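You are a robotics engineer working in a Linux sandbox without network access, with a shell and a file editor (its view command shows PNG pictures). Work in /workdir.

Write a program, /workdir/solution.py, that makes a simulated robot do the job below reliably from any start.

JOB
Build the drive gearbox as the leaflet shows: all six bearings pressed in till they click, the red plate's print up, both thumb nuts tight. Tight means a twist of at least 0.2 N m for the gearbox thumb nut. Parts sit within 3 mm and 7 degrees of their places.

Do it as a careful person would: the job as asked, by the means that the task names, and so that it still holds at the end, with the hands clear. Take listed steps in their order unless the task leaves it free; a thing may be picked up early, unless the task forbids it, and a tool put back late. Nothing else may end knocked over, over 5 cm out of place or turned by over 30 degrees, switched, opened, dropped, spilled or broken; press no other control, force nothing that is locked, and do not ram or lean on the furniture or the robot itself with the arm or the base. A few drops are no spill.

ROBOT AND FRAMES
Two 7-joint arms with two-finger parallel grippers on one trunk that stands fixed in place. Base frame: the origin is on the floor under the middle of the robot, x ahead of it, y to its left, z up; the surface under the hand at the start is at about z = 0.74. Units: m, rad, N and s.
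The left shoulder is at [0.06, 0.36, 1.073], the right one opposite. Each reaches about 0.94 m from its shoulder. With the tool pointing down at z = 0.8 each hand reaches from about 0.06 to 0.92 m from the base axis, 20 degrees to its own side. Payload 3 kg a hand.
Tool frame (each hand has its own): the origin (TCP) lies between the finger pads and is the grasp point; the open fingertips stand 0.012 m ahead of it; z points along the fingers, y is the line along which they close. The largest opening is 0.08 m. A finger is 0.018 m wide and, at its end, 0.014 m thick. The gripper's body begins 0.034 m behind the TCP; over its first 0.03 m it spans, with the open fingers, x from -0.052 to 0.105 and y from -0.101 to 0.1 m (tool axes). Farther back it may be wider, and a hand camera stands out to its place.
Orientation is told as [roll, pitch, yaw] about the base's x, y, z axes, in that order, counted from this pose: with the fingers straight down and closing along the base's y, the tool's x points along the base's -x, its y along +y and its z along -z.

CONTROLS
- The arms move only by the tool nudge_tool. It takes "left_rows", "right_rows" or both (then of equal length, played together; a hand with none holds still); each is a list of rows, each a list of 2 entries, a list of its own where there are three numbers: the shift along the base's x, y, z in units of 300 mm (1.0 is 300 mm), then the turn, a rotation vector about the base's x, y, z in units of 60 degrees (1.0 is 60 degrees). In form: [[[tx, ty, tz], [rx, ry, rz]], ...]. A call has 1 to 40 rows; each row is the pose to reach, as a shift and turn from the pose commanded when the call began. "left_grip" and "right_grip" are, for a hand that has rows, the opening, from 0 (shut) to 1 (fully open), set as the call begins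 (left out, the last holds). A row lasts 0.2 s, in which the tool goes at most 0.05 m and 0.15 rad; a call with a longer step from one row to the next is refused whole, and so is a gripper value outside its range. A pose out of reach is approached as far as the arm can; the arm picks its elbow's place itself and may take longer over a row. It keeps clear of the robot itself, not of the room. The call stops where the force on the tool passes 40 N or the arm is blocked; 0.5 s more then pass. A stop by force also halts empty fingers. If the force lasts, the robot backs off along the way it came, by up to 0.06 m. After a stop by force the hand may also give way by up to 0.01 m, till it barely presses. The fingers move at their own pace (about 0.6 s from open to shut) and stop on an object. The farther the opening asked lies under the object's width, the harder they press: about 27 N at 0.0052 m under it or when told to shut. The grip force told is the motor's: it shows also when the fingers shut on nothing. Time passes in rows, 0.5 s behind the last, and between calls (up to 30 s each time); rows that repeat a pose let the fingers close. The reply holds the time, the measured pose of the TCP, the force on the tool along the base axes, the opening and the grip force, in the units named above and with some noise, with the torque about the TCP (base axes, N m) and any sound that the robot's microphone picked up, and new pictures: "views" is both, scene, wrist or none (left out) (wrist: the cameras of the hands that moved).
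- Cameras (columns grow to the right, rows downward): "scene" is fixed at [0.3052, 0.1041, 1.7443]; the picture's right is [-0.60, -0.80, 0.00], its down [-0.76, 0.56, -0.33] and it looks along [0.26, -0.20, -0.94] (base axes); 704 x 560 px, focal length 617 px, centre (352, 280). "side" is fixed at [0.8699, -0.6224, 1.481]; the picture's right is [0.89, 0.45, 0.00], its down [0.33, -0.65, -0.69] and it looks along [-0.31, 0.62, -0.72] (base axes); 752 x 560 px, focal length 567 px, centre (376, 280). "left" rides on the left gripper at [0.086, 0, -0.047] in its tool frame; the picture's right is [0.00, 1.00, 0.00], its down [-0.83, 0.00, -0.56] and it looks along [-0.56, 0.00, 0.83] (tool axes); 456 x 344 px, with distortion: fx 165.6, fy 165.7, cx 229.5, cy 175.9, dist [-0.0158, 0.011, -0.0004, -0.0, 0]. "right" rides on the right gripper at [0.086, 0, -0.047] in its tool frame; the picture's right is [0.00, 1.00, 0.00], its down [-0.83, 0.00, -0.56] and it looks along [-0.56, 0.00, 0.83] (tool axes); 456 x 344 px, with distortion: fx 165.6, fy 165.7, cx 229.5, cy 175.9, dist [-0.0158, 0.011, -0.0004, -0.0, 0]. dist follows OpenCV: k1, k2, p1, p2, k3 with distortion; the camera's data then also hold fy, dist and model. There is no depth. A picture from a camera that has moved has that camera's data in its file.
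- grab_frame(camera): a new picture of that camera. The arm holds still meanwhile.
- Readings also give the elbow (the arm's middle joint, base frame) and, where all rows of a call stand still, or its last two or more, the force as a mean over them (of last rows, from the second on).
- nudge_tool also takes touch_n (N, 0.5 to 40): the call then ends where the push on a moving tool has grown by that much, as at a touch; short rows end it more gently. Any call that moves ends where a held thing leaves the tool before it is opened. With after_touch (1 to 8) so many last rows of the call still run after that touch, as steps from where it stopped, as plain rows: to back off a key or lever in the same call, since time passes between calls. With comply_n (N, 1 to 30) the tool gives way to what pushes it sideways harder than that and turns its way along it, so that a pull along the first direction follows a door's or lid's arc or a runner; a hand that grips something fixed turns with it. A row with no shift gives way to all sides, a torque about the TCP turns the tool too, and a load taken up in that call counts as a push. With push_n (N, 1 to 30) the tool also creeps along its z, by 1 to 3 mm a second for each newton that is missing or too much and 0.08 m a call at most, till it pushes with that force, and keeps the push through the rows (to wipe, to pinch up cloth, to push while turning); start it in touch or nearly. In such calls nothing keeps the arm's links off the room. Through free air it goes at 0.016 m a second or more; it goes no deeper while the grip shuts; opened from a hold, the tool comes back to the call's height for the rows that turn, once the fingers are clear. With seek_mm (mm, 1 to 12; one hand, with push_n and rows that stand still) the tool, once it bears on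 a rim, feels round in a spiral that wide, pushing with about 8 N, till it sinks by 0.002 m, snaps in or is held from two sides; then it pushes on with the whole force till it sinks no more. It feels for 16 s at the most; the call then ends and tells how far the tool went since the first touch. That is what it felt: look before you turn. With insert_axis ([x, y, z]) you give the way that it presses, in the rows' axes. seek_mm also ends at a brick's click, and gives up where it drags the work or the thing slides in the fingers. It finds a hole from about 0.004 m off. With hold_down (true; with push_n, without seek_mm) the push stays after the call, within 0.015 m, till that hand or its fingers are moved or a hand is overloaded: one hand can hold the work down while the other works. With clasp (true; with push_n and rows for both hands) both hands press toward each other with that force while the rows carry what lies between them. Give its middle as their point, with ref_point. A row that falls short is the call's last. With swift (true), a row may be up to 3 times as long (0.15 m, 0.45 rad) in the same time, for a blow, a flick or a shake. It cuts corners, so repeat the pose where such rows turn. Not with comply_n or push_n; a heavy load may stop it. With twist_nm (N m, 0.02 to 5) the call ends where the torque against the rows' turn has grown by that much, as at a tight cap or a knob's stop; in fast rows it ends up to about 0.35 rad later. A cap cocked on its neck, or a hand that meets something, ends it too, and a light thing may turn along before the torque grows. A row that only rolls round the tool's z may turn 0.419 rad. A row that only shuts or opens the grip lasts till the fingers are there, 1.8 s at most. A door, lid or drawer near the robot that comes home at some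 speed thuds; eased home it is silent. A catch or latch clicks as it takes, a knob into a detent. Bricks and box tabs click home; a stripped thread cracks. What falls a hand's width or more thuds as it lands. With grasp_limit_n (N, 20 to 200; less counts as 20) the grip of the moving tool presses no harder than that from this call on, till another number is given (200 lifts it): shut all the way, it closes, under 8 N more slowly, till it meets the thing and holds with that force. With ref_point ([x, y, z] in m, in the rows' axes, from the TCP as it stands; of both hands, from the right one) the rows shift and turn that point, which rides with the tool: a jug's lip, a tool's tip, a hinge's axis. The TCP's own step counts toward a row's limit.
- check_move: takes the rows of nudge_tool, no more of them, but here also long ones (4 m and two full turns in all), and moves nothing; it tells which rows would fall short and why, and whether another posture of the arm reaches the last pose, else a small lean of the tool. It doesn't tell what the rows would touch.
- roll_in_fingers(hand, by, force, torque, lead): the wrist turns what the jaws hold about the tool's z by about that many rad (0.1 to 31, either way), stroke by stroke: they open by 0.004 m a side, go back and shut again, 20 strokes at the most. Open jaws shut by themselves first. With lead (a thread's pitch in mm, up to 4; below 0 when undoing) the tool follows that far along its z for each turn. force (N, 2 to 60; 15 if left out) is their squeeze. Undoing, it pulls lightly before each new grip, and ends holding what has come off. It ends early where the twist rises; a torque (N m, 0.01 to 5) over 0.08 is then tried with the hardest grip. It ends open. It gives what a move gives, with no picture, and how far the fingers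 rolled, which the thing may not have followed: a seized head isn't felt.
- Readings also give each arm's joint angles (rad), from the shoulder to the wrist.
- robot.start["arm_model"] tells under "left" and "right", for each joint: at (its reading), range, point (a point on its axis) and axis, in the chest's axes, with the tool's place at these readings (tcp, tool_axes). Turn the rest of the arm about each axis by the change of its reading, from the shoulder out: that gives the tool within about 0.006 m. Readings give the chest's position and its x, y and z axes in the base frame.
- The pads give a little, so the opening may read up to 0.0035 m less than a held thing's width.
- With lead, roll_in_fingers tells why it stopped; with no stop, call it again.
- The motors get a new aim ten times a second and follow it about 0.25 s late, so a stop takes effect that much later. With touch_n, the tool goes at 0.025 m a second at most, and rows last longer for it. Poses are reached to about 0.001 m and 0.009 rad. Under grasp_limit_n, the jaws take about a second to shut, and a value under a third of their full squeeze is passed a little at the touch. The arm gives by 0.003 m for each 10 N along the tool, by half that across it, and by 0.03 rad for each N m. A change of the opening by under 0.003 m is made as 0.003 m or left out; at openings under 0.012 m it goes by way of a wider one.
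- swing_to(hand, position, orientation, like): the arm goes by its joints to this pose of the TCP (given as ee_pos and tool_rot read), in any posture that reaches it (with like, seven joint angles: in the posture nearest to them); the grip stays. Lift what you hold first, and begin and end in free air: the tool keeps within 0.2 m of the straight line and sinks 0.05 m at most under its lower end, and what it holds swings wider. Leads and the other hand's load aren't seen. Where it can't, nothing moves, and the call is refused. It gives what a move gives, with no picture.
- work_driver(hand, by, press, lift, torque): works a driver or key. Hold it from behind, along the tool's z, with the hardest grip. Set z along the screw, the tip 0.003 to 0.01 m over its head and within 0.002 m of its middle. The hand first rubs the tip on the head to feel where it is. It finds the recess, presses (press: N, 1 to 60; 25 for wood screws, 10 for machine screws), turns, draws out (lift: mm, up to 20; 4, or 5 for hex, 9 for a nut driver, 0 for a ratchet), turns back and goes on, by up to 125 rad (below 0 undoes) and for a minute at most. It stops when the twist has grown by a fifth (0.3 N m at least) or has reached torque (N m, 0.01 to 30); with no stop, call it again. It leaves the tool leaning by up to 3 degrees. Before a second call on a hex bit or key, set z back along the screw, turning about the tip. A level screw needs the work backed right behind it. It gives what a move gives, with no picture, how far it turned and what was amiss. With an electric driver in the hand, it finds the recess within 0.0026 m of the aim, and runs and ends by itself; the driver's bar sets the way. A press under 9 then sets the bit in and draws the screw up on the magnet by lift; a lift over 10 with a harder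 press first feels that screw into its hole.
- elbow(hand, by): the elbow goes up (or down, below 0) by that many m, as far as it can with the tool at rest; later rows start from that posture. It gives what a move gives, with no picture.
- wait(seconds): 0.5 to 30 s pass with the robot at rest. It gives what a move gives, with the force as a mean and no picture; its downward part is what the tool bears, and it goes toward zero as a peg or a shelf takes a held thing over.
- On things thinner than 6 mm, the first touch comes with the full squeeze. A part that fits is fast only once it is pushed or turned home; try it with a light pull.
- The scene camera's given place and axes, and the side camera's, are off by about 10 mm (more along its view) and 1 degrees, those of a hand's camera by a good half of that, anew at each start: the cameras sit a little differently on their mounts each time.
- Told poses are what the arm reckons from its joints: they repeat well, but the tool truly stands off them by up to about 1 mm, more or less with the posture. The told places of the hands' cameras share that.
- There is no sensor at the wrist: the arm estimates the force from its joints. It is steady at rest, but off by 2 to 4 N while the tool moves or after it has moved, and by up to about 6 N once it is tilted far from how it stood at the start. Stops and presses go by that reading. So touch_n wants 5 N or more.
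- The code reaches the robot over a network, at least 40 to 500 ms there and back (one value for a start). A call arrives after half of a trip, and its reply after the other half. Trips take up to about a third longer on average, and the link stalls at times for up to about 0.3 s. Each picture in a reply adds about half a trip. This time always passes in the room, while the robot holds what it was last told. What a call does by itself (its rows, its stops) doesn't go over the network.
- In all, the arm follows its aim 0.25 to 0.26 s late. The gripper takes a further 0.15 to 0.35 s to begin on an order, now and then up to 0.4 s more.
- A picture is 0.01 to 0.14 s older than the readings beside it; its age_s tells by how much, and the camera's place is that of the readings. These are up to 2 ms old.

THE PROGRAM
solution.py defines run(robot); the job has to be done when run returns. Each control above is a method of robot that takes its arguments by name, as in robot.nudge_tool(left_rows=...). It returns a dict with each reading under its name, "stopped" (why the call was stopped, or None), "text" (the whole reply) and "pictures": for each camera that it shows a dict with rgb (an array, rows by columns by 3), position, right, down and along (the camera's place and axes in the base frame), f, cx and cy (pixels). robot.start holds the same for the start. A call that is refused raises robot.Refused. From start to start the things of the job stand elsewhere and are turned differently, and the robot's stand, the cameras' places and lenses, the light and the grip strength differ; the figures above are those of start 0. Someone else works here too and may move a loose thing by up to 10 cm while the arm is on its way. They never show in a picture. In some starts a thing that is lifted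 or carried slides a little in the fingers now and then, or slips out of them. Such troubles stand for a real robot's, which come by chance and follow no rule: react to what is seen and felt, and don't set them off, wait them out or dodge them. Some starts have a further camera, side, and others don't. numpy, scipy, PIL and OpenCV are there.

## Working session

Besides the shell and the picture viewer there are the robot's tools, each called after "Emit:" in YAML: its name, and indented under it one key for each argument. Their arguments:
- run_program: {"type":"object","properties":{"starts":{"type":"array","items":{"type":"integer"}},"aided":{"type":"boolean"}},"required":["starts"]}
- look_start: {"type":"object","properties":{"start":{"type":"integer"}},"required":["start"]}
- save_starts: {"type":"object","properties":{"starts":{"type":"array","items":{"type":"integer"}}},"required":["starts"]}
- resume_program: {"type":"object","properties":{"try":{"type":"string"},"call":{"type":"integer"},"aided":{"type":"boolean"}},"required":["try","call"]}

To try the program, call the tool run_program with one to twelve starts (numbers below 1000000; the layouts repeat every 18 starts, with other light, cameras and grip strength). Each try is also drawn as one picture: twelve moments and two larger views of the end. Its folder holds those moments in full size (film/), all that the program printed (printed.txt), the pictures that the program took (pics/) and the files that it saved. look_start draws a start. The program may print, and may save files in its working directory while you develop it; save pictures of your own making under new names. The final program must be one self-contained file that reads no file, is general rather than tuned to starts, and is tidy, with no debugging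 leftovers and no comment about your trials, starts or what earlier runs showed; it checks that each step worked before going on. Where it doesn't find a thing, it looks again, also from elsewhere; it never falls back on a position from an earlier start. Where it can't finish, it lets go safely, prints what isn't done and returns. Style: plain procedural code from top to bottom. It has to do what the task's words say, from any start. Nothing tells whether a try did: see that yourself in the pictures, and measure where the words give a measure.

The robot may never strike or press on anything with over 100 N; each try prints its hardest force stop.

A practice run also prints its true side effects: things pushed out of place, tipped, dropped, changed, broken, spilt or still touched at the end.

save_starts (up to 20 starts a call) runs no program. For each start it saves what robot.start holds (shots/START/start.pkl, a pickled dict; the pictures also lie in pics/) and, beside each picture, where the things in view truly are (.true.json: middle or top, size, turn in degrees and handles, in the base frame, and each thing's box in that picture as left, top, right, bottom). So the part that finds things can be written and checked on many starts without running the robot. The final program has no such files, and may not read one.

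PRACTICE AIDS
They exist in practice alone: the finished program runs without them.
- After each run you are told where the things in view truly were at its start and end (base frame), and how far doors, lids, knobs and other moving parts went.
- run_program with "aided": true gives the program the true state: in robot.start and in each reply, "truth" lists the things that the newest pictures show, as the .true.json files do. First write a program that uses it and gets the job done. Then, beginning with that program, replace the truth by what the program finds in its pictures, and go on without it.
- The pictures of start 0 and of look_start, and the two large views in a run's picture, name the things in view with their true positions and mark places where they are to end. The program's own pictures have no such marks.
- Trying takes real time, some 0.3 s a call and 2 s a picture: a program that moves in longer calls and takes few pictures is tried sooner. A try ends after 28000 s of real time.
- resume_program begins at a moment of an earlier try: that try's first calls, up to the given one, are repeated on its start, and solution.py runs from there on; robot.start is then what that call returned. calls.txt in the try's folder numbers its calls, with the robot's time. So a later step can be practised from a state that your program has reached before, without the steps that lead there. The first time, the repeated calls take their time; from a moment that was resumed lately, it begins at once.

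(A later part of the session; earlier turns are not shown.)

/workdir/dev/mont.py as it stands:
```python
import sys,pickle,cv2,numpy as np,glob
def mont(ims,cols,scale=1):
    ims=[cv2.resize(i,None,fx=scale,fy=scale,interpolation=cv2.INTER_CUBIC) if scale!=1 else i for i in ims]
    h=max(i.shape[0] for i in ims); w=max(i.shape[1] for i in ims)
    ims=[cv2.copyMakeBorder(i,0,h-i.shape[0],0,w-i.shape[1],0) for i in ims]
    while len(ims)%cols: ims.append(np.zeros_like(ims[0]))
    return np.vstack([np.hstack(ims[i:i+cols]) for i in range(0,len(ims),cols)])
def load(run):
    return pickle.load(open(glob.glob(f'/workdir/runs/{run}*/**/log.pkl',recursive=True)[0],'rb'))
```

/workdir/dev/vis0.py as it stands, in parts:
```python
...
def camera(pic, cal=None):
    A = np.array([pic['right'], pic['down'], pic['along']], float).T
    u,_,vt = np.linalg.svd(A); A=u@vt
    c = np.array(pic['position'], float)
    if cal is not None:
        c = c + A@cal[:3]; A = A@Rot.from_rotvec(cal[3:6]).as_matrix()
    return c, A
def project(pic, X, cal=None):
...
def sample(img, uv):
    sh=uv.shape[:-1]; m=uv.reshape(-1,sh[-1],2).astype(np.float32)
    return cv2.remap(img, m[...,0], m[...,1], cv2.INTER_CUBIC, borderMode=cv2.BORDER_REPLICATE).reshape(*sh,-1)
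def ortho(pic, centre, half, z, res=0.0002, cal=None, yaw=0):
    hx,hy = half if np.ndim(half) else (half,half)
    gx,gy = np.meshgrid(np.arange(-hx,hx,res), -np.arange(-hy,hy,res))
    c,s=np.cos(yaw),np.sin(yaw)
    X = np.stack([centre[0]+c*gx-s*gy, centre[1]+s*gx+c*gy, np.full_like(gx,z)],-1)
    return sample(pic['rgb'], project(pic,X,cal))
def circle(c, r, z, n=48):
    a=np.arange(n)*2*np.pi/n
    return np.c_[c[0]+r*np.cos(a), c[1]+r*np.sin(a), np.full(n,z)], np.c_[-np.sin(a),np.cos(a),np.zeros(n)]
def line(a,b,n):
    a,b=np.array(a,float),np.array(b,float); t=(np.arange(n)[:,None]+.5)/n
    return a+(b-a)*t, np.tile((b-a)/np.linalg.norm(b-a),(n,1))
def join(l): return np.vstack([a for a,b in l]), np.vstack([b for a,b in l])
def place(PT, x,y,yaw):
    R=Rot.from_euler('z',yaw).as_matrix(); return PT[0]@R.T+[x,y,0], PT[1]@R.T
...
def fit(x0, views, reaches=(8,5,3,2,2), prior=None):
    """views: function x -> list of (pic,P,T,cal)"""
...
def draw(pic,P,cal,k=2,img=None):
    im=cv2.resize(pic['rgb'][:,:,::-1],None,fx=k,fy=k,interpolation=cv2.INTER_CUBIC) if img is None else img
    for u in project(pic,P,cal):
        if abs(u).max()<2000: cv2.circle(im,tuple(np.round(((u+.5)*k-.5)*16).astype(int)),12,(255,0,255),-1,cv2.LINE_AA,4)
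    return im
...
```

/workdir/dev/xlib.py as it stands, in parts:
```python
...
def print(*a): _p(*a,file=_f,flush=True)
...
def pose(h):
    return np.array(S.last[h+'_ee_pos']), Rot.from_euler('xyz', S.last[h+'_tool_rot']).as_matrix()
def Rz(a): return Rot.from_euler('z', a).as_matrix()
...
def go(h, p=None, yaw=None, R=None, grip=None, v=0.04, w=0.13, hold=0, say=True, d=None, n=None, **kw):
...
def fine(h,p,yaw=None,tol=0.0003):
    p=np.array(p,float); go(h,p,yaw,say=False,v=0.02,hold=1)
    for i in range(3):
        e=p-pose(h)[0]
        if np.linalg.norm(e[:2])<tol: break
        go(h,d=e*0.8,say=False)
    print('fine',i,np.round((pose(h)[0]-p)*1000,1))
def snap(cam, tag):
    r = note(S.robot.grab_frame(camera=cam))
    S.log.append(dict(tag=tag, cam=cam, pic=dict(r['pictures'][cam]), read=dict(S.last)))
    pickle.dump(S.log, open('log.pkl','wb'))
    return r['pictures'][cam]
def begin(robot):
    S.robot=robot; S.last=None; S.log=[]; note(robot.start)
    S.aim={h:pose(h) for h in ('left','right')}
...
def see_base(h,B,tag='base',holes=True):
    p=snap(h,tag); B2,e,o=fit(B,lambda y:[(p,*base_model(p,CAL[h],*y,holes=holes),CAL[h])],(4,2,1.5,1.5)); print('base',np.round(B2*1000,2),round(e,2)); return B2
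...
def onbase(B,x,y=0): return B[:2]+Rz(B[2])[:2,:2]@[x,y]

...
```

```bash
cd /workdir; cut -c1-200 runs/007*/out.txt | sed 's/ g=.*[0-9] *$//'; python3 -c "
import sys; sys.path.insert(0,'dev')
from mont import *
L=load('007'); print([l['tag'] for l in L])
cv2.imwrite('v/a.png',mont([l['pic']['rgb'][110:324,130:330,::-1] for l in L if l['tag'] not in('base','hex')],7,1.35))
"
```

```text
hex [ 720.28 -295.01] 1.1952725553574164 0.16
fine 2 [ 0.1 -0.6  0.5]
r [ 719.7 -294.7  756.8]  -> p=[ 720.  -295.1  756.9] yaw=-0.082 F=[0.0, 1.8, -0.7] Tz=0.08 w=23.1
base [  580.75   -83.73 -1530.44] 0.08
fine 0 [ 0.2  0.  -0.3]
r [579.1 -43.2 810.5]  -> p=[579.  -43.2 810.7] yaw=-1.011 F=[-2.8, 2.3, -1.4] Tz=0.26 w=23.1
r [579.1 -43.2 807.5]  -> p=[579.5 -43.2 807.8] yaw=-1.011 F=[-2.0, 2.1, -1.0] Tz=0.22 w=23.1
r [579.1 -43.2 804.5]  -> p=[579.4 -43.3 804.6] yaw=-1.011 F=[-1.1, 1.9, -0.9] Tz=0.34 w=23.1
r [579.1 -43.2 801.5]  -> p=[579.3 -43.4 801.4] yaw=-1.011 F=[-1.6, 1.4, -0.4] Tz=0.41 w=23.1
r [579.1 -43.2 798.5]  -> p=[579.4 -43.3 798.5] yaw=-1.011 F=[-1.1, 1.0, -0.8] Tz=0.19 w=23.1
r [579.1 -43.2 795.5]  -> p=[579.6 -43.2 795.5] yaw=-1.011 F=[-0.5, 1.0, -1.4] Tz=0.26 w=23.1
r [579.1 -43.2 792.5]  -> p=[579.7 -43.1 792.6] yaw=-1.011 F=[-1.3, 0.4, -1.0] Tz=0.23 w=23.1
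r [579.1 -43.2 789.5]  -> p=[579.8 -43.2 789.4] yaw=-1.011 F=[-1.1, 0.4, -2.2] Tz=0.28 w=23.1
r [579.1 -43.2 786.5]  -> p=[579.5 -43.4 786.5] yaw=-1.011 F=[-0.1, 0.5, -2.1] Tz=0.27 w=23.1
r [579.1 -43.2 783.5]  -> p=[579.1 -43.4 783.4] yaw=-1.011 F=[0.5, 0.4, -0.9] Tz=0.18 w=23.1
r [579.1 -43.2 780.5]  -> p=[579.2 -43.4 780.5] yaw=-1.011 F=[0.4, 0.1, -0.8] Tz=0.3 w=23.1
r [579.1 -43.2 777.5]  -> p=[578.9 -43.4 777.5] yaw=-1.011 F=[0.5, 0.6, -1.0] Tz=0.34 w=23.1
r [579.1 -43.2 774.5]  -> p=[579.4 -43.4 774.7] yaw=-1.011 F=[-0.1, 0.6, -1.0] Tz=0.2 w=23.1
r [579.1 -43.2 771.5]  -> p=[579.7 -43.3 773.6] yaw=-1.011 F=[-0.4, 0.2, 3.2] Tz=0.25 w=23.1
r [579.1 -43.2 768.5]  -> p=[580.1 -43.  773.5] yaw=-1.011 F=[-3.6, -1.8, 10.2] Tz=0.26 w=23.1
r [579.1 -43.2 768.5]  -> p=[580.1 -43.  773.5] yaw=-1.075 F=[-2.6, -2.9, 9.4] Tz=0.38 w=23.1
r [579.1 -43.2 768.5]  -> p=[580.2 -42.9 773.4] yaw=-1.147 F=[-0.9, -1.7, 8.8] Tz=0.29 w=23.1
r [579.1 -43.2 768.5]  -> p=[580.2 -42.8 773.1] yaw=-1.213 F=[-0.6, -0.8, 7.7] Tz=0.16 w=23.1
r [579.1 -43.2 768.5]  -> p=[580.2 -42.8 773. ] yaw=-1.286 F=[-0.7, -0.2, 7.2] Tz=0.24 w=23.4
r [579.1 -43.2 768.5]  -> p=[580.2 -42.8 772.9] yaw=-1.354 F=[-0.2, 1.1, 6.6] Tz=0.37 w=23.4
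r [579.1 -43.2 768.5]  -> p=[580.3 -42.8 772.9] yaw=-1.422 F=[-0.4, 1.6, 5.9] Tz=0.17 w=23.4
r [579.1 -43.2 768.5]  -> p=[580.4 -42.8 772.8] yaw=-1.49 F=[-1.6, 2.4, 5.4] Tz=0.29 w=23.4
r [579.1 -43.2 768.5]  -> p=[580.5 -42.7 772.7] yaw=-1.562 F=[-1.5, 1.7, 4.3] Tz=0.27 w=23.4
r [579.1 -43.2 768.5]  -> p=[580.6 -42.7 772.7] yaw=-1.635 F=[-0.8, 1.9, 5.5] Tz=0.21 w=23.4
r [579.1 -43.2 768.5]  -> p=[580.7 -42.8 772.6] yaw=-1.7 F=[-0.5, 0.9, 6.5] Tz=0.11 w=23.4
r [579.1 -43.2 768.5]  -> p=[580.7 -42.7 772.6] yaw=-1.7 F=[-0.4, 0.8, -1.4] Tz=0.05 w=37.4
hex [ 530.52 -294.2 ] 3.3573784205623274 0.21
fine 0 [0.  0.2 0. ]
r [ 529.5 -294.   756.5]  -> p=[ 529.6 -293.9  756.6] yaw=-0.138 F=[1.2, 0.3, -1.1] Tz=0.16 w=54.5
base [  580.83   -83.99 -1529.43] 0.22
fine 2 [-0.4  0.3  1. ]
r [580.5 -83.9 811. ]  -> p=[581.3 -83.8 811.2] yaw=-0.798 F=[-0.8, 1.7, -4.1] Tz=0.3 w=54.5
r [580.5 -83.9 808. ]  -> p=[581.2 -83.8 808. ] yaw=-0.798 F=[-0.4, 2.1, -3.9] Tz=0.3 w=54.5
r [580.5 -83.9 805. ]  -> p=[581.4 -83.7 805.3] yaw=-0.798 F=[-0.5, 1.9, -4.1] Tz=0.22 w=54.5
r [580.5 -83.9 802. ]  -> p=[580.7 -83.5 801.6] yaw=-0.798 F=[-1.1, 1.4, -4.3] Tz=0.26 w=54.5
r [580.5 -83.9 799. ]  -> p=[581.  -84.  798.9] yaw=-0.798 F=[-0.9, 1.3, -4.4] Tz=0.27 w=54.5
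r [580.5 -83.9 796. ]  -> p=[581.  -83.7 798.5] yaw=-0.798 F=[-2.6, 0.8, 1.8] Tz=0.32 w=54.5
r [580.5 -83.9 793. ]  -> p=[581.3 -83.7 798.5] yaw=-0.798 F=[-4.6, 1.2, 8.3] Tz=0.32 w=54.5
r [580.5 -83.9 793. ]  -> p=[581.2 -83.7 798.3] yaw=-0.867 F=[-1.9, 2.1, 8.0] Tz=0.35 w=54.5
r [580.5 -83.9 793. ]  -> p=[580.9 -84.2 793.1] yaw=-0.939 F=[0.2, 1.7, -4.9] Tz=0.27 w=54.5
r [580.5 -83.9 790. ]  -> p=[580.8 -84.1 790.3] yaw=-0.939 F=[0.5, 2.5, -3.1] Tz=0.27 w=54.5
r [580.5 -83.9 787. ]  -> p=[580.9 -84.  787.2] yaw=-0.939 F=[1.1, 2.1, -3.1] Tz=0.17 w=54.5
r [580.5 -83.9 784. ]  -> p=[580.7 -83.9 784. ] yaw=-0.939 F=[2.3, 2.2, -3.2] Tz=0.22 w=54.5
r [580.5 -83.9 781. ]  -> p=[580.8 -83.9 781. ] yaw=-0.939 F=[1.6, 3.0, -3.8] Tz=0.17 w=54.5
r [580.5 -83.9 778. ]  -> p=[580.6 -83.7 778. ] yaw=-0.939 F=[0.6, 2.9, -4.2] Tz=0.28 w=54.5
r [580.5 -83.9 775. ]  -> p=[580.5 -83.7 775. ] yaw=-0.939 F=[0.3, 3.2, -3.8] Tz=0.46 w=54.5
r [580.5 -83.9 772. ]  -> p=[580.5 -83.8 773.1] yaw=-0.941 F=[-0.4, 2.7, -0.4] Tz=0.47 w=54.5
r [580.5 -83.9 769. ]  -> p=[580.5 -83.8 773.1] yaw=-0.941 F=[-2.7, 1.3, 5.8] Tz=0.46 w=54.5
r [580.5 -83.9 769. ]  -> p=[580.7 -83.7 773.1] yaw=-1.006 F=[-3.3, 1.3, 7.1] Tz=0.27 w=54.5
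r [580.5 -83.9 769. ]  -> p=[580.8 -83.6 773.1] yaw=-1.073 F=[-3.0, 1.3, 5.2] Tz=0.48 w=54.5
r [580.5 -83.9 769. ]  -> p=[580.9 -83.5 773.1] yaw=-1.145 F=[-2.4, 2.9, 3.3] Tz=0.4 w=54.5
r [580.5 -83.9 769. ]  -> p=[581.3 -83.3 773.3] yaw=-1.215 F=[-3.1, 4.1, 5.8] Tz=0.4 w=54.5
r [580.5 -83.9 769. ]  -> p=[581.5 -83.1 773.3] yaw=-1.281 F=[-1.6, 3.3, 6.5] Tz=0.32 w=54.5
r [580.5 -83.9 769. ]  -> p=[581.6 -83.1 773.3] yaw=-1.351 F=[-0.7, 3.0, 6.6] Tz=0.38 w=54.5
r [580.5 -83.9 769. ]  -> p=[581.7 -83.1 773.3] yaw=-1.426 F=[-2.3, 3.0, 6.0] Tz=0.26 w=54.5
r [580.5 -83.9 769. ]  -> p=[581.7 -83.1 773.3] yaw=-1.492 F=[1.3, 3.1, 5.6] Tz=0.33 w=54.5
r [580.5 -83.9 769. ]  -> p=[581.8 -83.  773.2] yaw=-1.555 F=[0.5, 2.9, 6.0] Tz=0.46 w=54.3
r [580.5 -83.9 769. ]  -> p=[581.6 -83.6 772.6] yaw=-1.625 F=[-0.1, 2.5, 3.9] Tz=0.55 w=54.3
r [580.5 -83.9 769. ]  -> p=[581.7 -83.6 772.7] yaw=-1.623 F=[-0.8, 2.2, -1.1] Tz=0.19 w=67.3
hex [ 672.02 -240.67] -0.4008281285050752 0.1
fine 2 [0.7 0.  0.1]
r [ 672.  -240.4  756.1]  -> p=[ 672.4 -240.8  756.5] yaw=-0.378 F=[-0.9, 1.5, -1.7] Tz=0.14 w=19.5
base [  580.69   -84.02 -1527.82] 0.18
fine 1 [ 0.3 -0.1  0.1]
r [ 582.1 -124.4  828.3]  -> p=[ 582.5 -124.9  828.6] yaw=-0.569 F=[0.0, 2.0, -0.2] Tz=0.29 w=19.5
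r [ 582.1 -124.4  825.3]  -> p=[ 582.4 -124.7  825.4] yaw=-0.569 F=[0.6, 2.3, 0.6] Tz=0.31 w=19.5
r [ 582.1 -124.4  822.3]  -> p=[ 582.6 -124.7  822.3] yaw=-0.569 F=[0.0, 2.4, 1.0] Tz=0.19 w=19.5
r [ 582.1 -124.4  819.3]  -> p=[ 582.5 -124.2  819.5] yaw=-0.569 F=[0.1, 1.8, 0.7] Tz=0.31 w=19.5
r [ 582.1 -124.4  816.3]  -> p=[ 582.1 -124.3  816.5] yaw=-0.569 F=[-1.2, 1.4, 1.4] Tz=0.3 w=19.5
r [ 582.1 -124.4  813.3]  -> p=[ 582.3 -124.4  813.7] yaw=-0.569 F=[-0.2, 2.0, 0.4] Tz=0.39 w=19.5
r [ 582.1 -124.4  810.3]  -> p=[ 582.3 -124.5  809.8] yaw=-0.571 F=[0.2, 1.7, -0.4] Tz=0.39 w=19.5
r [ 582.1 -124.4  807.3]  -> p=[ 582.2 -124.4  807.5] yaw=-0.569 F=[0.4, 2.8, -1.0] Tz=0.48 w=19.5
r [ 582.1 -124.4  804.3]  -> p=[ 582.6 -124.3  804.2] yaw=-0.571 F=[0.0, 2.6, -1.6] Tz=0.41 w=19.5
r [ 582.1 -124.4  801.3]  -> p=[ 582.5 -124.2  801.8] yaw=-0.569 F=[-0.5, 3.0, -0.8] Tz=0.29 w=19.5
r [ 582.1 -124.4  798.3]  -> p=[ 582.7 -124.2  798.6] yaw=-0.57 F=[-1.2, 2.4, 0.2] Tz=0.44 w=19.5
r [ 582.1 -124.4  795.3]  -> p=[ 582.8 -124.4  798.2] yaw=-0.57 F=[-2.8, 1.7, 5.2] Tz=0.42 w=19.5
r [ 582.1 -124.4  795.3]  -> p=[ 582.6 -124.2  798.2] yaw=-0.639 F=[-0.9, 1.3, 5.6] Tz=0.34 w=19.5
r [ 582.1 -124.4  795.3]  -> p=[ 582.8 -123.9  798.1] yaw=-0.707 F=[-0.4, 0.9, 4.3] Tz=0.15 w=19.5
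r [ 582.1 -124.4  795.3]  -> p=[ 583.  -124.4  797.9] yaw=-0.778 F=[-2.3, 0.3, 6.1] Tz=0.14 w=19.5
r [ 582.1 -124.4  795.3]  -> p=[ 582.8 -124.2  797.7] yaw=-0.848 F=[0.4, -0.3, 6.7] Tz=0.1 w=19.5
r [ 582.1 -124.4  795.3]  -> p=[ 582.9 -124.3  797.5] yaw=-0.918 F=[0.5, -1.2, 5.9] Tz=0.19 w=19.5
r [ 582.1 -124.4  795.3]  -> p=[ 582.5 -124.2  795.3] yaw=-0.986 F=[-1.0, 0.5, -1.9] Tz=0.19 w=19.5
r [ 582.1 -124.4  792.3]  -> p=[ 582.6 -124.3  792.2] yaw=-0.986 F=[-1.3, -0.5, -1.3] Tz=0.15 w=19.5
r [ 582.1 -124.4  789.3]  -> p=[ 582.6 -124.3  789.4] yaw=-0.986 F=[0.1, 0.6, -1.1] Tz=0.39 w=19.5
r [ 582.1 -124.4  786.3]  -> p=[ 582.6 -124.7  786.4] yaw=-0.986 F=[0.7, 1.0, -2.6] Tz=0.33 w=19.5
r [ 582.1 -124.4  783.3]  -> p=[ 582.5 -124.4  782.8] yaw=-0.986 F=[1.4, 1.0, -1.9] Tz=0.27 w=19.5
r [ 582.1 -124.4  780.3]  -> p=[ 582.7 -124.5  781.6] yaw=-0.986 F=[1.0, 1.4, 1.0] Tz=0.33 w=19.5
r [ 582.1 -124.4  780.3]  -> p=[ 582.3 -124.7  781.6] yaw=-0.991 F=[-0.7, 0.6, 1.7] Tz=0.49 w=31.3
base [  580.67   -83.66 -1528.72] 0.13
['hex', 'held', 'base', 'over', 'stuck', 'in', 'rel', 'hex', 'held', 'base', 'over', 'stuck', 'stuck', 'in', 'rel', 'hex', 'held', 'base', 'over', 'stuck', 'in', 'rel', 'base']
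```

View /workdir/v/a.png

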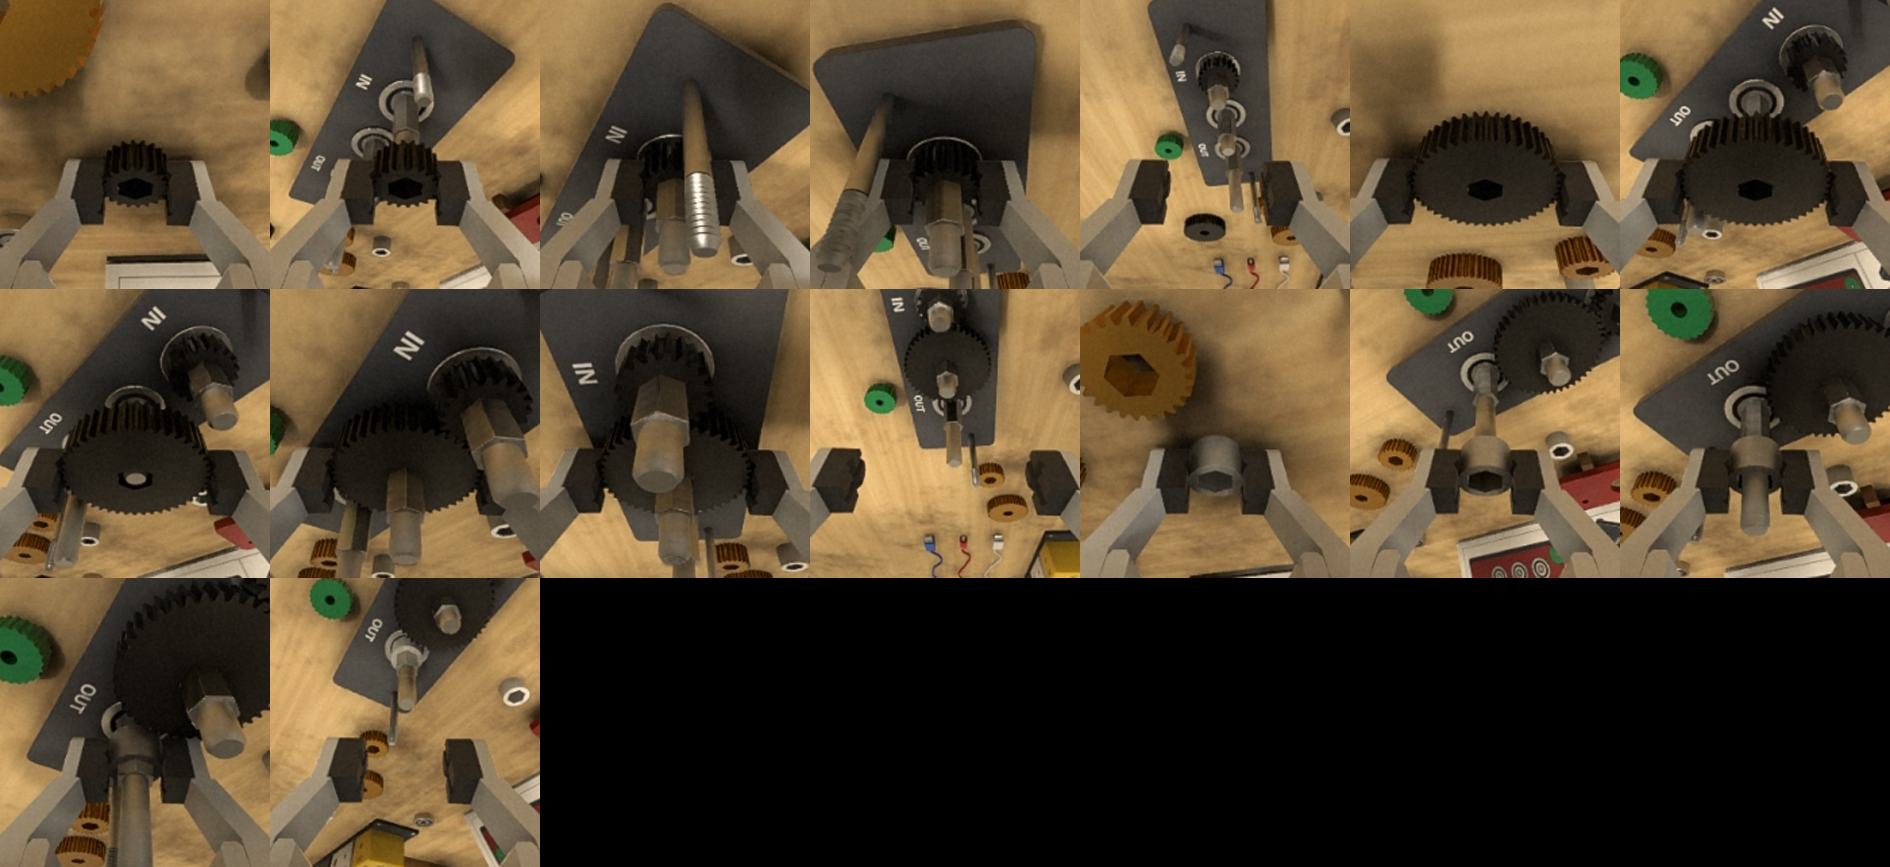

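```bash
cd /workdir
tail -1 runs/007*/calls.txt
python3 - <<'EOF'
import sys; sys.path.insert(0,'/workdir/dev')
from mont import *; from vis0 import *
import json
ims=[]
for s in (0,3,11,15):
    d=pickle.load(open(f'/workdir/shots/{s}/start.pkl','rb'))
    ims.append(d['pictures']['side']['rgb'][:,:,::-1])
cv2.imwrite('/workdir/v/a.png',mont(ims,2))
# leaflet corners in start 0 (scene px, side px)
d=pickle.load(open('/workdir/shots/0/start.pkl','rb')); P=d['pictures']
for a,b in (((183,247),(525,310)),((371.5,121.5),(453,515)),((77.5,97),(678,201))):
    o=least_squares(lambda X:np.r_[project(P['scene'],X)-a,project(P['side'],X)-b],[0.8,0,0.8]); print(o.x.round(3),o.fun.round(1))
# bottom edge distance behind the plate's middle, all starts
for s in range(18):
    d=pickle.load(open(f'/workdir/shots/{s}/start.pkl','rb')); p=d['pictures']['scene']
    T=[t for t in json.load(open(f'/workdir/shots/{s}/pics/000_scene.true.json'))['things'] if t['name']=='front plate'][0]
    ims.append(cv2.line(np.ascontiguousarray(ortho(p,np.array(T['centre'][:2])+[0.02,0],(0.17,0.10),0.745,0.001,None,-np.pi/2)[:,:,::-1]),(0,70),(340,70),(255,0,255),1))
cv2.imwrite('/workdir/v/b.png',mont(ims[4:],5))
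EOF
```

```text
340 408.6 s grab_frame
[0.817 0.092 0.715] [ 4.4  2.4  4.7 -1.6]
[ 0.827 -0.322  0.738] [-3.4 -1.3 -2.4  0.6]
[0.962 0.098 1.006] [ 1.   0.8  1.1 -0.6]
```

View /workdir/v/b.png

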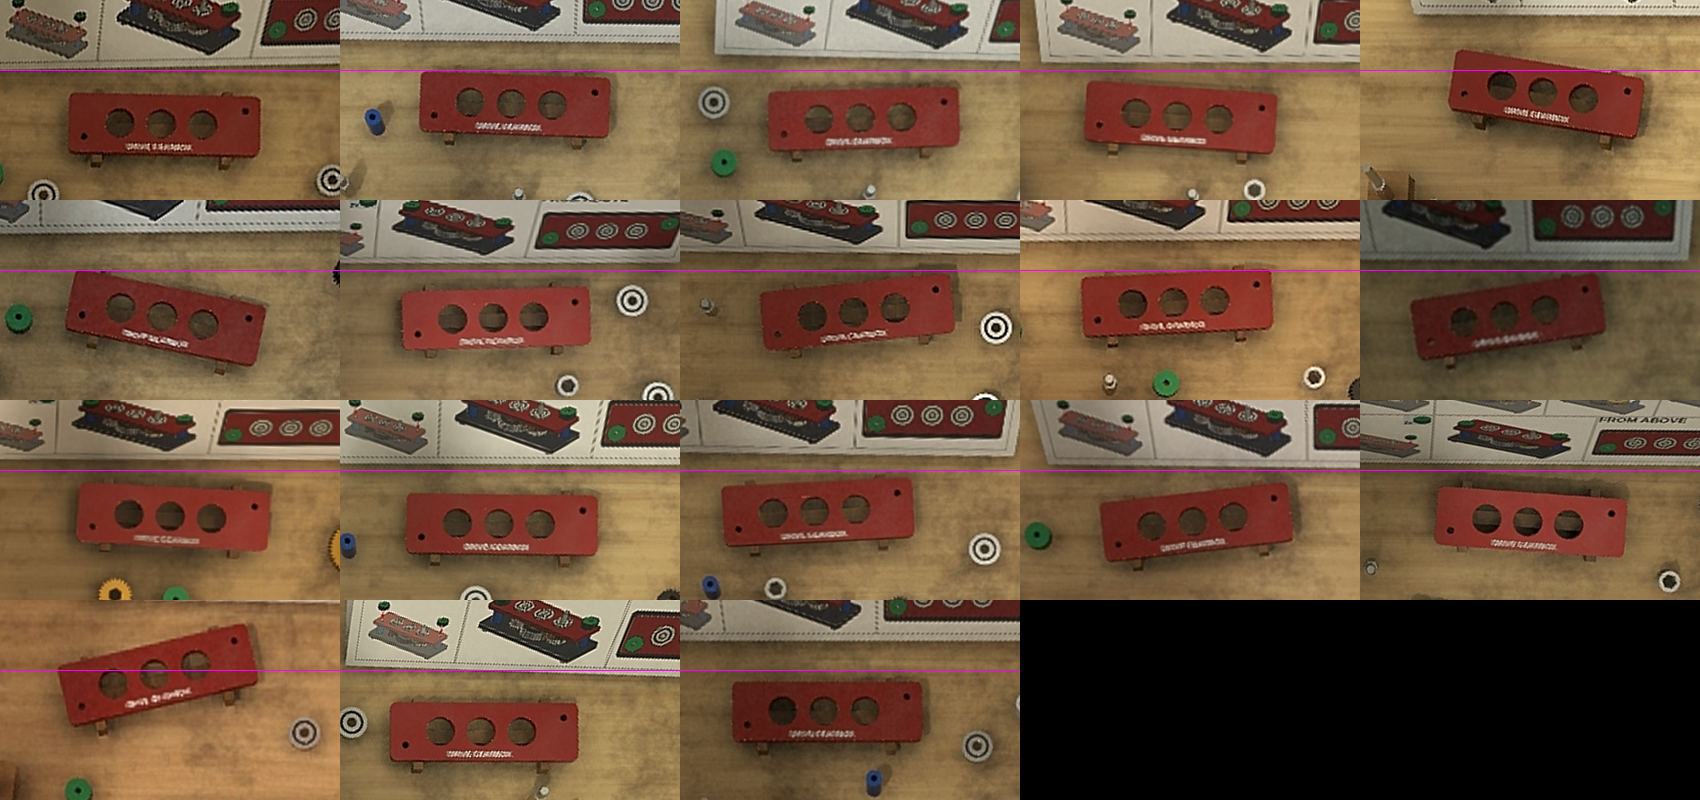

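```bash
cd /workdir; cat > dev/e6.py <<'EOF'
def run(robot):
    begin(robot); h='right'
    go(h,[0.66,-0.10,0.90],0,grip=0.08,say=False)
    for p,y,t in (([0.76,-0.04,0.87],0,0),([0.76,-0.04,0.82],0,0),([0.76,-0.12,0.85],0,0),([0.76,0.03,0.85],0,0),([0.72,-0.04,0.92],0,-0.5),([0.72,-0.2,0.92],0,-0.5),([0.74,-0.04,0.88],-1.57,0),([0.74,-0.10,0.88],-1.57,0)):
        go(h,p,R=Rz(y)@Rot.from_rotvec([0,t,0]).as_matrix(),hold=1,say=False); snap(h,'plate')
    go(h,[0.6,-0.1,0.9],0,say=False)
    # second level
    B=np.array([0.5807,-0.0838,-1.528])
    for k,(b,top,D) in enumerate((((0.685,-0.1125),.753,.021),((0.620,-0.2443),.7515,.0325),((0.648,-0.3235),.7515,.0525))):
        go(h,[*b,0.85],0,grip=D+0.014,say=False); go(h,[*b,0.79],say=False,hold=1); snap(h,'hex')
        fine(h,[*b,0.7565]); go(h,grip=0,hold=3); snap(h,'held')
        go(h,[*b,0.85],say=False); t=onbase(B,(k-1)*0.04055); Y=-1.53+0.5
        go(h,[*t,0.85],Y,say=False,hold=1)
        B=see_base(h,B,holes=False); t=onbase(B,(k-1)*0.04055)
        fine(h,[*t,(0.812 if k==2 else 0.794)+0.0165+0.003])
        go(h,[*t,0.802],v=0.003,say=False); r=go(h,[*t,0.7955],v=0.0015,hold=1)
        if pose(h)[0][2]>0.797:
            for i in range(4):
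                Y-=np.radians(17); go(h,yaw=Y,w=np.radians(3),hold=1)
                if pose(h)[0][2]<0.797: break
        go(h,[*t,0.783],v=0.0015,hold=1); snap(h,'in')
        go(h,grip=D+0.01,hold=2); go(h,[*t,0.85],say=False); snap(h,'rel')
    h='left'; go('right',[0.40,-0.45,1.0],0,grip=0.08,say=False)
    for b,s in (((0.515,0.193),(-0.0752,-0.0141)),((0.4185,-0.078),(0.0822,0.0143))):
        go(h,[*b,0.85],0,grip=0.035,say=False); go(h,[*b,0.81],say=False,hold=1); snap(h,'so')
        fine(h,[*b,0.770]); go(h,grip=0,hold=3); snap(h,'held')
        go(h,[*b,0.86],say=False); t=onbase(B,*s); go(h,[*t,0.86],0,say=False,hold=1)
        B=see_base(h,B,holes=False); t=onbase(B,*s)
        fine(h,[*t,0.803+0.030+0.003]); snap(h,'over')
        go(h,[*t,0.830],v=0.001,hold=1);go(h,[*t,0.826],v=0.001,hold=1)
        if pose(h)[0][2]<0.828:
            go(h,[*t,0.79],v=0.003,hold=1); go(h,[*t,0.782],v=0.001,hold=1); snap(h,'in')
            go(h,grip=0.03,hold=2)
        go(h,[*t,0.86],say=False); snap(h,'rel')
EOF
cat dev/vis0.py dev/xlib.py dev/e6.py > solution.py
```

```text
(no output)
```

Emit:
resume_program:
  try: "007_start3"
  call: 340

```text
start 3: the program ran to its end; ended at 588 s after 136 calls; force stops 3, the hardest at 47 N; side effects: none; picture: runs/008_start3/film.png
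truly, at the start (base frame, m): gearbox base middle [0.59, -0.085, 0.771], turned -90.0 degrees; front plate middle [0.755, -0.04, 0.757], turned -94.0 degrees; short gear shaft middle [0.59, 0.122, 0.764], turned -134.0 degrees; short gear shaft middle [0.672, -0.05, 0.764], turned 160.0 degrees; long gear shaft middle [0.73, 0.162, 0.78], turned -66.0 degrees; small black gear middle [0.721, -0.295, 0.746], turned -5.0 degrees; large black gear middle [0.531, -0.295, 0.746], turned -68.0 degrees; small bronze gear middle [0.621, -0.245, 0.746], turned 12.0 degrees; large bronze gear middle [0.649, -0.324, 0.746], turned 134.0 degrees; white spacer middle [0.673, -0.241, 0.747], turned -142.0 degrees; white spacer middle [0.686, -0.113, 0.747], turned 61.0 degrees; blue standoff middle [0.418, -0.078, 0.755], turned 73.0 degrees; blue standoff middle [0.515, 0.193, 0.755], turned 18.0 degrees; gearbox bearing middle [0.461, 0.066, 0.745], turned -145.0 degrees; gearbox bearing middle [0.462, -0.13, 0.745], turned -44.0 degrees; gearbox bearing middle [0.446, 0.149, 0.745], turned 152.0 degrees
truly, at the end (base frame, m): gearbox base middle [0.582, -0.087, 0.771], turned -88.0 degrees; front plate middle [0.755, -0.04, 0.757], turned -94.0 degrees; short gear shaft middle [0.58, -0.044, 0.77], turned -165.0 degrees; short gear shaft middle [0.581, -0.084, 0.77], turned 143.0 degrees; long gear shaft middle [0.583, -0.125, 0.779], turned -76.0 degrees; small black gear middle [0.58, -0.044, 0.763], turned -105.0 degrees; large black gear middle [0.581, -0.084, 0.763], turned -156.0 degrees; small bronze gear middle [0.581, -0.084, 0.775], turned -98.0 degrees; large bronze gear middle [0.65, -0.321, 0.746], turned 134.0 degrees; white spacer middle [0.583, -0.125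, 0.763], turned 164.0 degrees; white spacer middle [0.58, -0.044, 0.776], turned -45.0 degrees; blue standoff middle [0.599, -0.166, 0.769], turned 73.0 degrees; blue standoff middle [0.565, -0.009, 0.769], turned 19.0 degrees; gearbox bearing middle [0.582, -0.085, 0.752], turned 176.0 degrees; gearbox bearing middle [0.583, -0.125, 0.752], turned -42.0 degrees; gearbox bearing middle [0.446, 0.149, 0.745], turned 152.0 degrees
```

```bash
cd /workdir; cut -c1-200 runs/008*/out.txt | sed 's/ g=.*[0-9] *$//; s/ Tz=[^ ]*//'; tail -1 runs/008*/calls.txt; cat > dev/c7.py <<'EOF'
import sys; sys.path.insert(0,'/workdir/dev')
from mont import *; from vis0 import *
from scipy.optimize import minimize
L=load('008'); pics=[l['pic'] for l in L[:8]]; cal=np.load('dev/cal3r.npy')
def nc(a,b): a=a-a.mean(); b=b-b.mean(); return (a*b).sum()/np.sqrt((a*a).sum()*(b*b).sum())
def rect(p,x,y0=-0.2,y1=-0.08,z1=0.9):
    y,z=np.meshgrid(np.arange(y0,y1,0.001),np.arange(0.76,z1,0.001))
    return cv2.GaussianBlur(sample(p['rgb'],project(p,np.stack([x[0]+(z-0.74)*x[1]+(y+0.04)*x[2],y,z],-1),cal)).astype(np.float32),(0,0),1)
f=lambda x:-nc(rect(pics[4],x,z1=0.82),rect(pics[5],x,z1=0.82))
best=min(((f([a,b,0]),a,b) for a in np.arange(0.8,0.84,0.002) for b in np.arange(0.4,0.8,0.04)))
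o=minimize(f,[best[1],best[2],0.001],method='Nelder-Mead'); print(o.x,o.fun,np.degrees(np.arctan(o.x[1])))
def plate(p,x,y,yaw,z,L2,W2,r,d,ox,ax,ay,bx,by,rs,th=0.006):
    c=Rot.from_euler('z',-yaw).apply(camera(p,cal)[0]-[x,y,0])
    l=[circle((k*d,0),r,z,32) for k in(-1,0,1)]+[circle((ax,ay),rs,z,16),circle((bx,by),rs,z,16)]
    for s in (-1,1):
        zz=z-th*(s*c[1]>0.028); l.append(line((ox-L2+.008,s*W2,zz),(ox+L2-.008,s*W2,zz),30))
        zz=z-th*(s*c[0]>0.093); l.append(line((ox+s*L2,-W2+.008,zz),(ox+s*L2,W2-.008,zz),12))
    return place(join(l),x,y,yaw)
np.set_printoptions(precision=2,suppress=True,linewidth=160)
x0=np.array([0.7545,-0.037,np.radians(-94),0.7595,0.093,0.0285,0.0144,0.0405,0.0025,-0.0752,-0.0141,0.0822,0.0143,0.003])
pp=[pics[i] for i in(0,1,2,3,6,7)]
x,e,o=fit(x0,lambda x:[(p,*plate(p,*x),cal) for p in pp],(4,3,2,1.5,1.5),prior=lambda x:(x-x0)*30); print(x*1000,e)
ims=[draw(p,plate(p,*x)[0],cal,1.3) for p in (pics[1],pics[6],pics[4])]
ims+=[cv2.resize(l['pic']['rgb'][60:284,80:380,::-1],None,fx=1.97,fy=1.97) for l in L if l['tag']=='rel'][2:]
cv2.imwrite('v/a.png',mont(ims,3))
EOF
python3 dev/c7.py
```

```text
fine 2 [ 0.5 -0.4  0.5]
r [ 684.7 -113.   756.1]  -> p=[ 685.5 -112.7  756.3] yaw=-0.007 F=[0.8, 1.7, -2.5] w=19.5
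base [  580.36   -83.69 -1529.7 ] 0.05
fine 2 [-0.2 -0.1  0.4]
r [578.7 -43.2 795.5]  -> p=[579.7 -42.7 798.6] yaw=-1.033 F=[-1.4, 0.1, 5.1] w=19.5
r [578.7 -43.2 795.5]  -> p=[579.7 -43.3 797.8] yaw=-1.332 F=[-1.0, -0.1, 3.2] w=19.5
r [578.7 -43.2 795.5]  -> p=[579.6 -43.5 797.7] yaw=-1.627 F=[0.1, 0.4, 3.7] w=19.5
r [578.7 -43.2 795.5]  -> p=[578.8 -43.  796.1] yaw=-1.922 F=[0.2, 1.8, -0.9] w=19.5
r [578.7 -43.2 783. ]  -> p=[579.6 -43.1 785. ] yaw=-1.923 F=[-0.2, 1.3, 2.7] w=19.5
r [578.7 -43.2 783. ]  -> p=[579.7 -42.9 783.9] yaw=-1.923 F=[0.7, 2.2, -0.2] w=31.5
fine 1 [ 0.2 -0.2  1.2]
r [ 620.  -245.   756.7]  -> p=[ 620.1 -244.5  757.4] yaw=-0.002 F=[0.0, 0.6, -1.4] w=28.6
base [  580.38   -83.16 -1528.94] 0.07
fine 2 [0.2 0.7 0. ]
r [580.4 -83.2 795.5]  -> p=[581.1 -83.1 799.3] yaw=-1.031 F=[-3.1, 0.2, 5.5] w=28.6
r [580.4 -83.2 795.5]  -> p=[581.2 -82.9 799.6] yaw=-1.33 F=[1.5, 0.8, 5.6] w=28.6
r [580.4 -83.2 795.5]  -> p=[581.6 -82.9 799.5] yaw=-1.623 F=[-0.1, 0.5, 4.2] w=28.6
r [580.4 -83.2 795.5]  -> p=[581.1 -82.7 795.2] yaw=-1.916 F=[0.5, 0.6, -2.2] w=28.6
r [580.4 -83.2 783. ]  -> p=[581.2 -82.9 786.5] yaw=-1.925 F=[0.4, -0.2, 6.0] w=28.6
r [580.4 -83.2 783. ]  -> p=[581.3 -82.9 786.6] yaw=-1.925 F=[-0.4, 0.8, -0.8] w=42.6
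fine 0 [0.  0.1 0.5]
r [ 648.  -323.5  756.5]  -> p=[ 648.  -323.3  757. ] yaw=-0.005 F=[-0.8, 1.1, -0.3] w=49.3
r [ 648.  -323.5  850. ]  -> p=[ 647.7 -322.9  844.5] yaw=-0.003 F=[0.3, 2.4, -3.5] w=20.4 g=0.1 ['stopped in row 3 (right hand): the held thing left the tool; the commanded pose is now the me
base [  580.76   -84.54 -1529.51] 0.06
fine 0 [-0.2 -0.1  0. ]
r [ 582.4 -125.1  802. ]  -> p=[ 586.  -123.3  824.5] yaw=-1.028 F=[-0.9, -0.7, 3.3] w=0.0 g=26.8 ['stopped in row 10 (right hand): the force on the tool passed its limit at 47 N (the readings
r [ 582.4 -125.1  795.5]  -> p=[ 588.3 -123.5  824.4] yaw=-1.03 F=[-0.8, 1.5, 5.8] w=0.0 g=27.5 ['stopped in row 14 (right hand): the force on the tool passed its limit at 42 N (the readings ar
r [ 588.3 -123.5  824.4]  -> p=[ 588.1 -122.7  824.4] yaw=-1.325 F=[-1.9, -1.0, 5.0] w=0.0
r [ 588.3 -123.5  824.4]  -> p=[ 587.6 -123.3  824.5] yaw=-1.623 F=[-1.2, 1.8, 6.0] w=0.0
r [ 588.3 -123.5  824.4]  -> p=[ 587.9 -123.3  824.4] yaw=-1.918 F=[-0.2, 0.2, 4.7] w=0.0
r [ 588.3 -123.5  824.4]  -> p=[ 587.4 -123.5  824.4] yaw=-2.215 F=[-0.5, -0.3, 3.4] w=0.0
r [ 582.4 -125.1  783. ]  -> p=[ 589.1 -124.4  824.3] yaw=-2.217 F=[0.5, -0.9, 6.2] w=0.0 g=27.1 ['stopped in row 13 (right hand): the force on the tool passed its limit at 43 N (the readings 
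r [ 589.1 -124.4  824.3]  -> p=[ 589.  -124.7  824.3] yaw=-2.218 F=[0.5, 0.5, -1.0] w=62.7
fine 2 [-0.5 -0.1 -0.3]
l [514.7 192.8 770. ]  -> p=[514.3 192.9 769.5] yaw=0.003 F=[1.0, 0.9, -0.4] w=15.0
base [  581.41   -83.23 -1527.86] 0.21
fine 2 [ 0.9  0.5 -0.2]
l [564.1  -8.7 830. ]  -> p=[563.8  -9.4 829.9] yaw=0.003 F=[-1.8, -0.6, 0.8] w=15.0
l [564.1  -8.7 826. ]  -> p=[563.8  -9.1 826.5] yaw=0.003 F=[-1.4, -1.7, 0.2] w=15.0
l [564.1  -8.7 790. ]  -> p=[563.4  -9.2 790.3] yaw=0.003 F=[1.9, -1.6, 1.5] w=15.0
l [564.1  -8.7 782. ]  -> p=[563.8  -9.5 783.5] yaw=0.003 F=[-1.5, -4.3, 5.6] w=15.0
l [564.1  -8.7 782. ]  -> p=[563.6  -9.3 783.4] yaw=0.003 F=[0.1, -0.3, 1.8] w=29.8
fine 0 [-0.1 -0.2  0. ]
l [418.5 -78.  770. ]  -> p=[418.4 -78.2 770.1] yaw=-0.001 F=[0.7, -0.5, 1.2] w=15.0
base [  581.32   -85.5  -1524.3 ] 0.19
fine 2 [ 0.6 -0.4 -0. ]
l [ 599.4 -166.9  830. ]  -> p=[ 599.5 -166.5  829.7] yaw=-0.001 F=[0.6, 0.6, 2.1] w=15.0
l [ 599.4 -166.9  826. ]  -> p=[ 599.6 -166.9  826.1] yaw=-0.001 F=[-0.7, 0.3, 0.3] w=15.0
l [ 599.4 -166.9  790. ]  -> p=[ 599.5 -166.2  790. ] yaw=-0.001 F=[-0.4, 1.2, 1.0] w=15.0
l [ 599.4 -166.9  782. ]  -> p=[ 599.4 -166.6  784. ] yaw=-0.001 F=[1.1, 2.0, 4.1] w=15.0
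l [ 599.4 -166.9  782. ]  -> p=[ 599.3 -166.6  784. ] yaw=-0.001 F=[1.8, 1.1, 0.1] w=29.9
476 588.1 s grab_frame
[0.81245948 0.58089592 0.00099957] -0.9912887215614319 30.152128998649182
[  754.73   -35.8  -1633.89   759.71    93.75    28.92    14.23    40.54     3.22   -75.78   -13.84    82.3     14.       2.99] 0.21354232377122068
```

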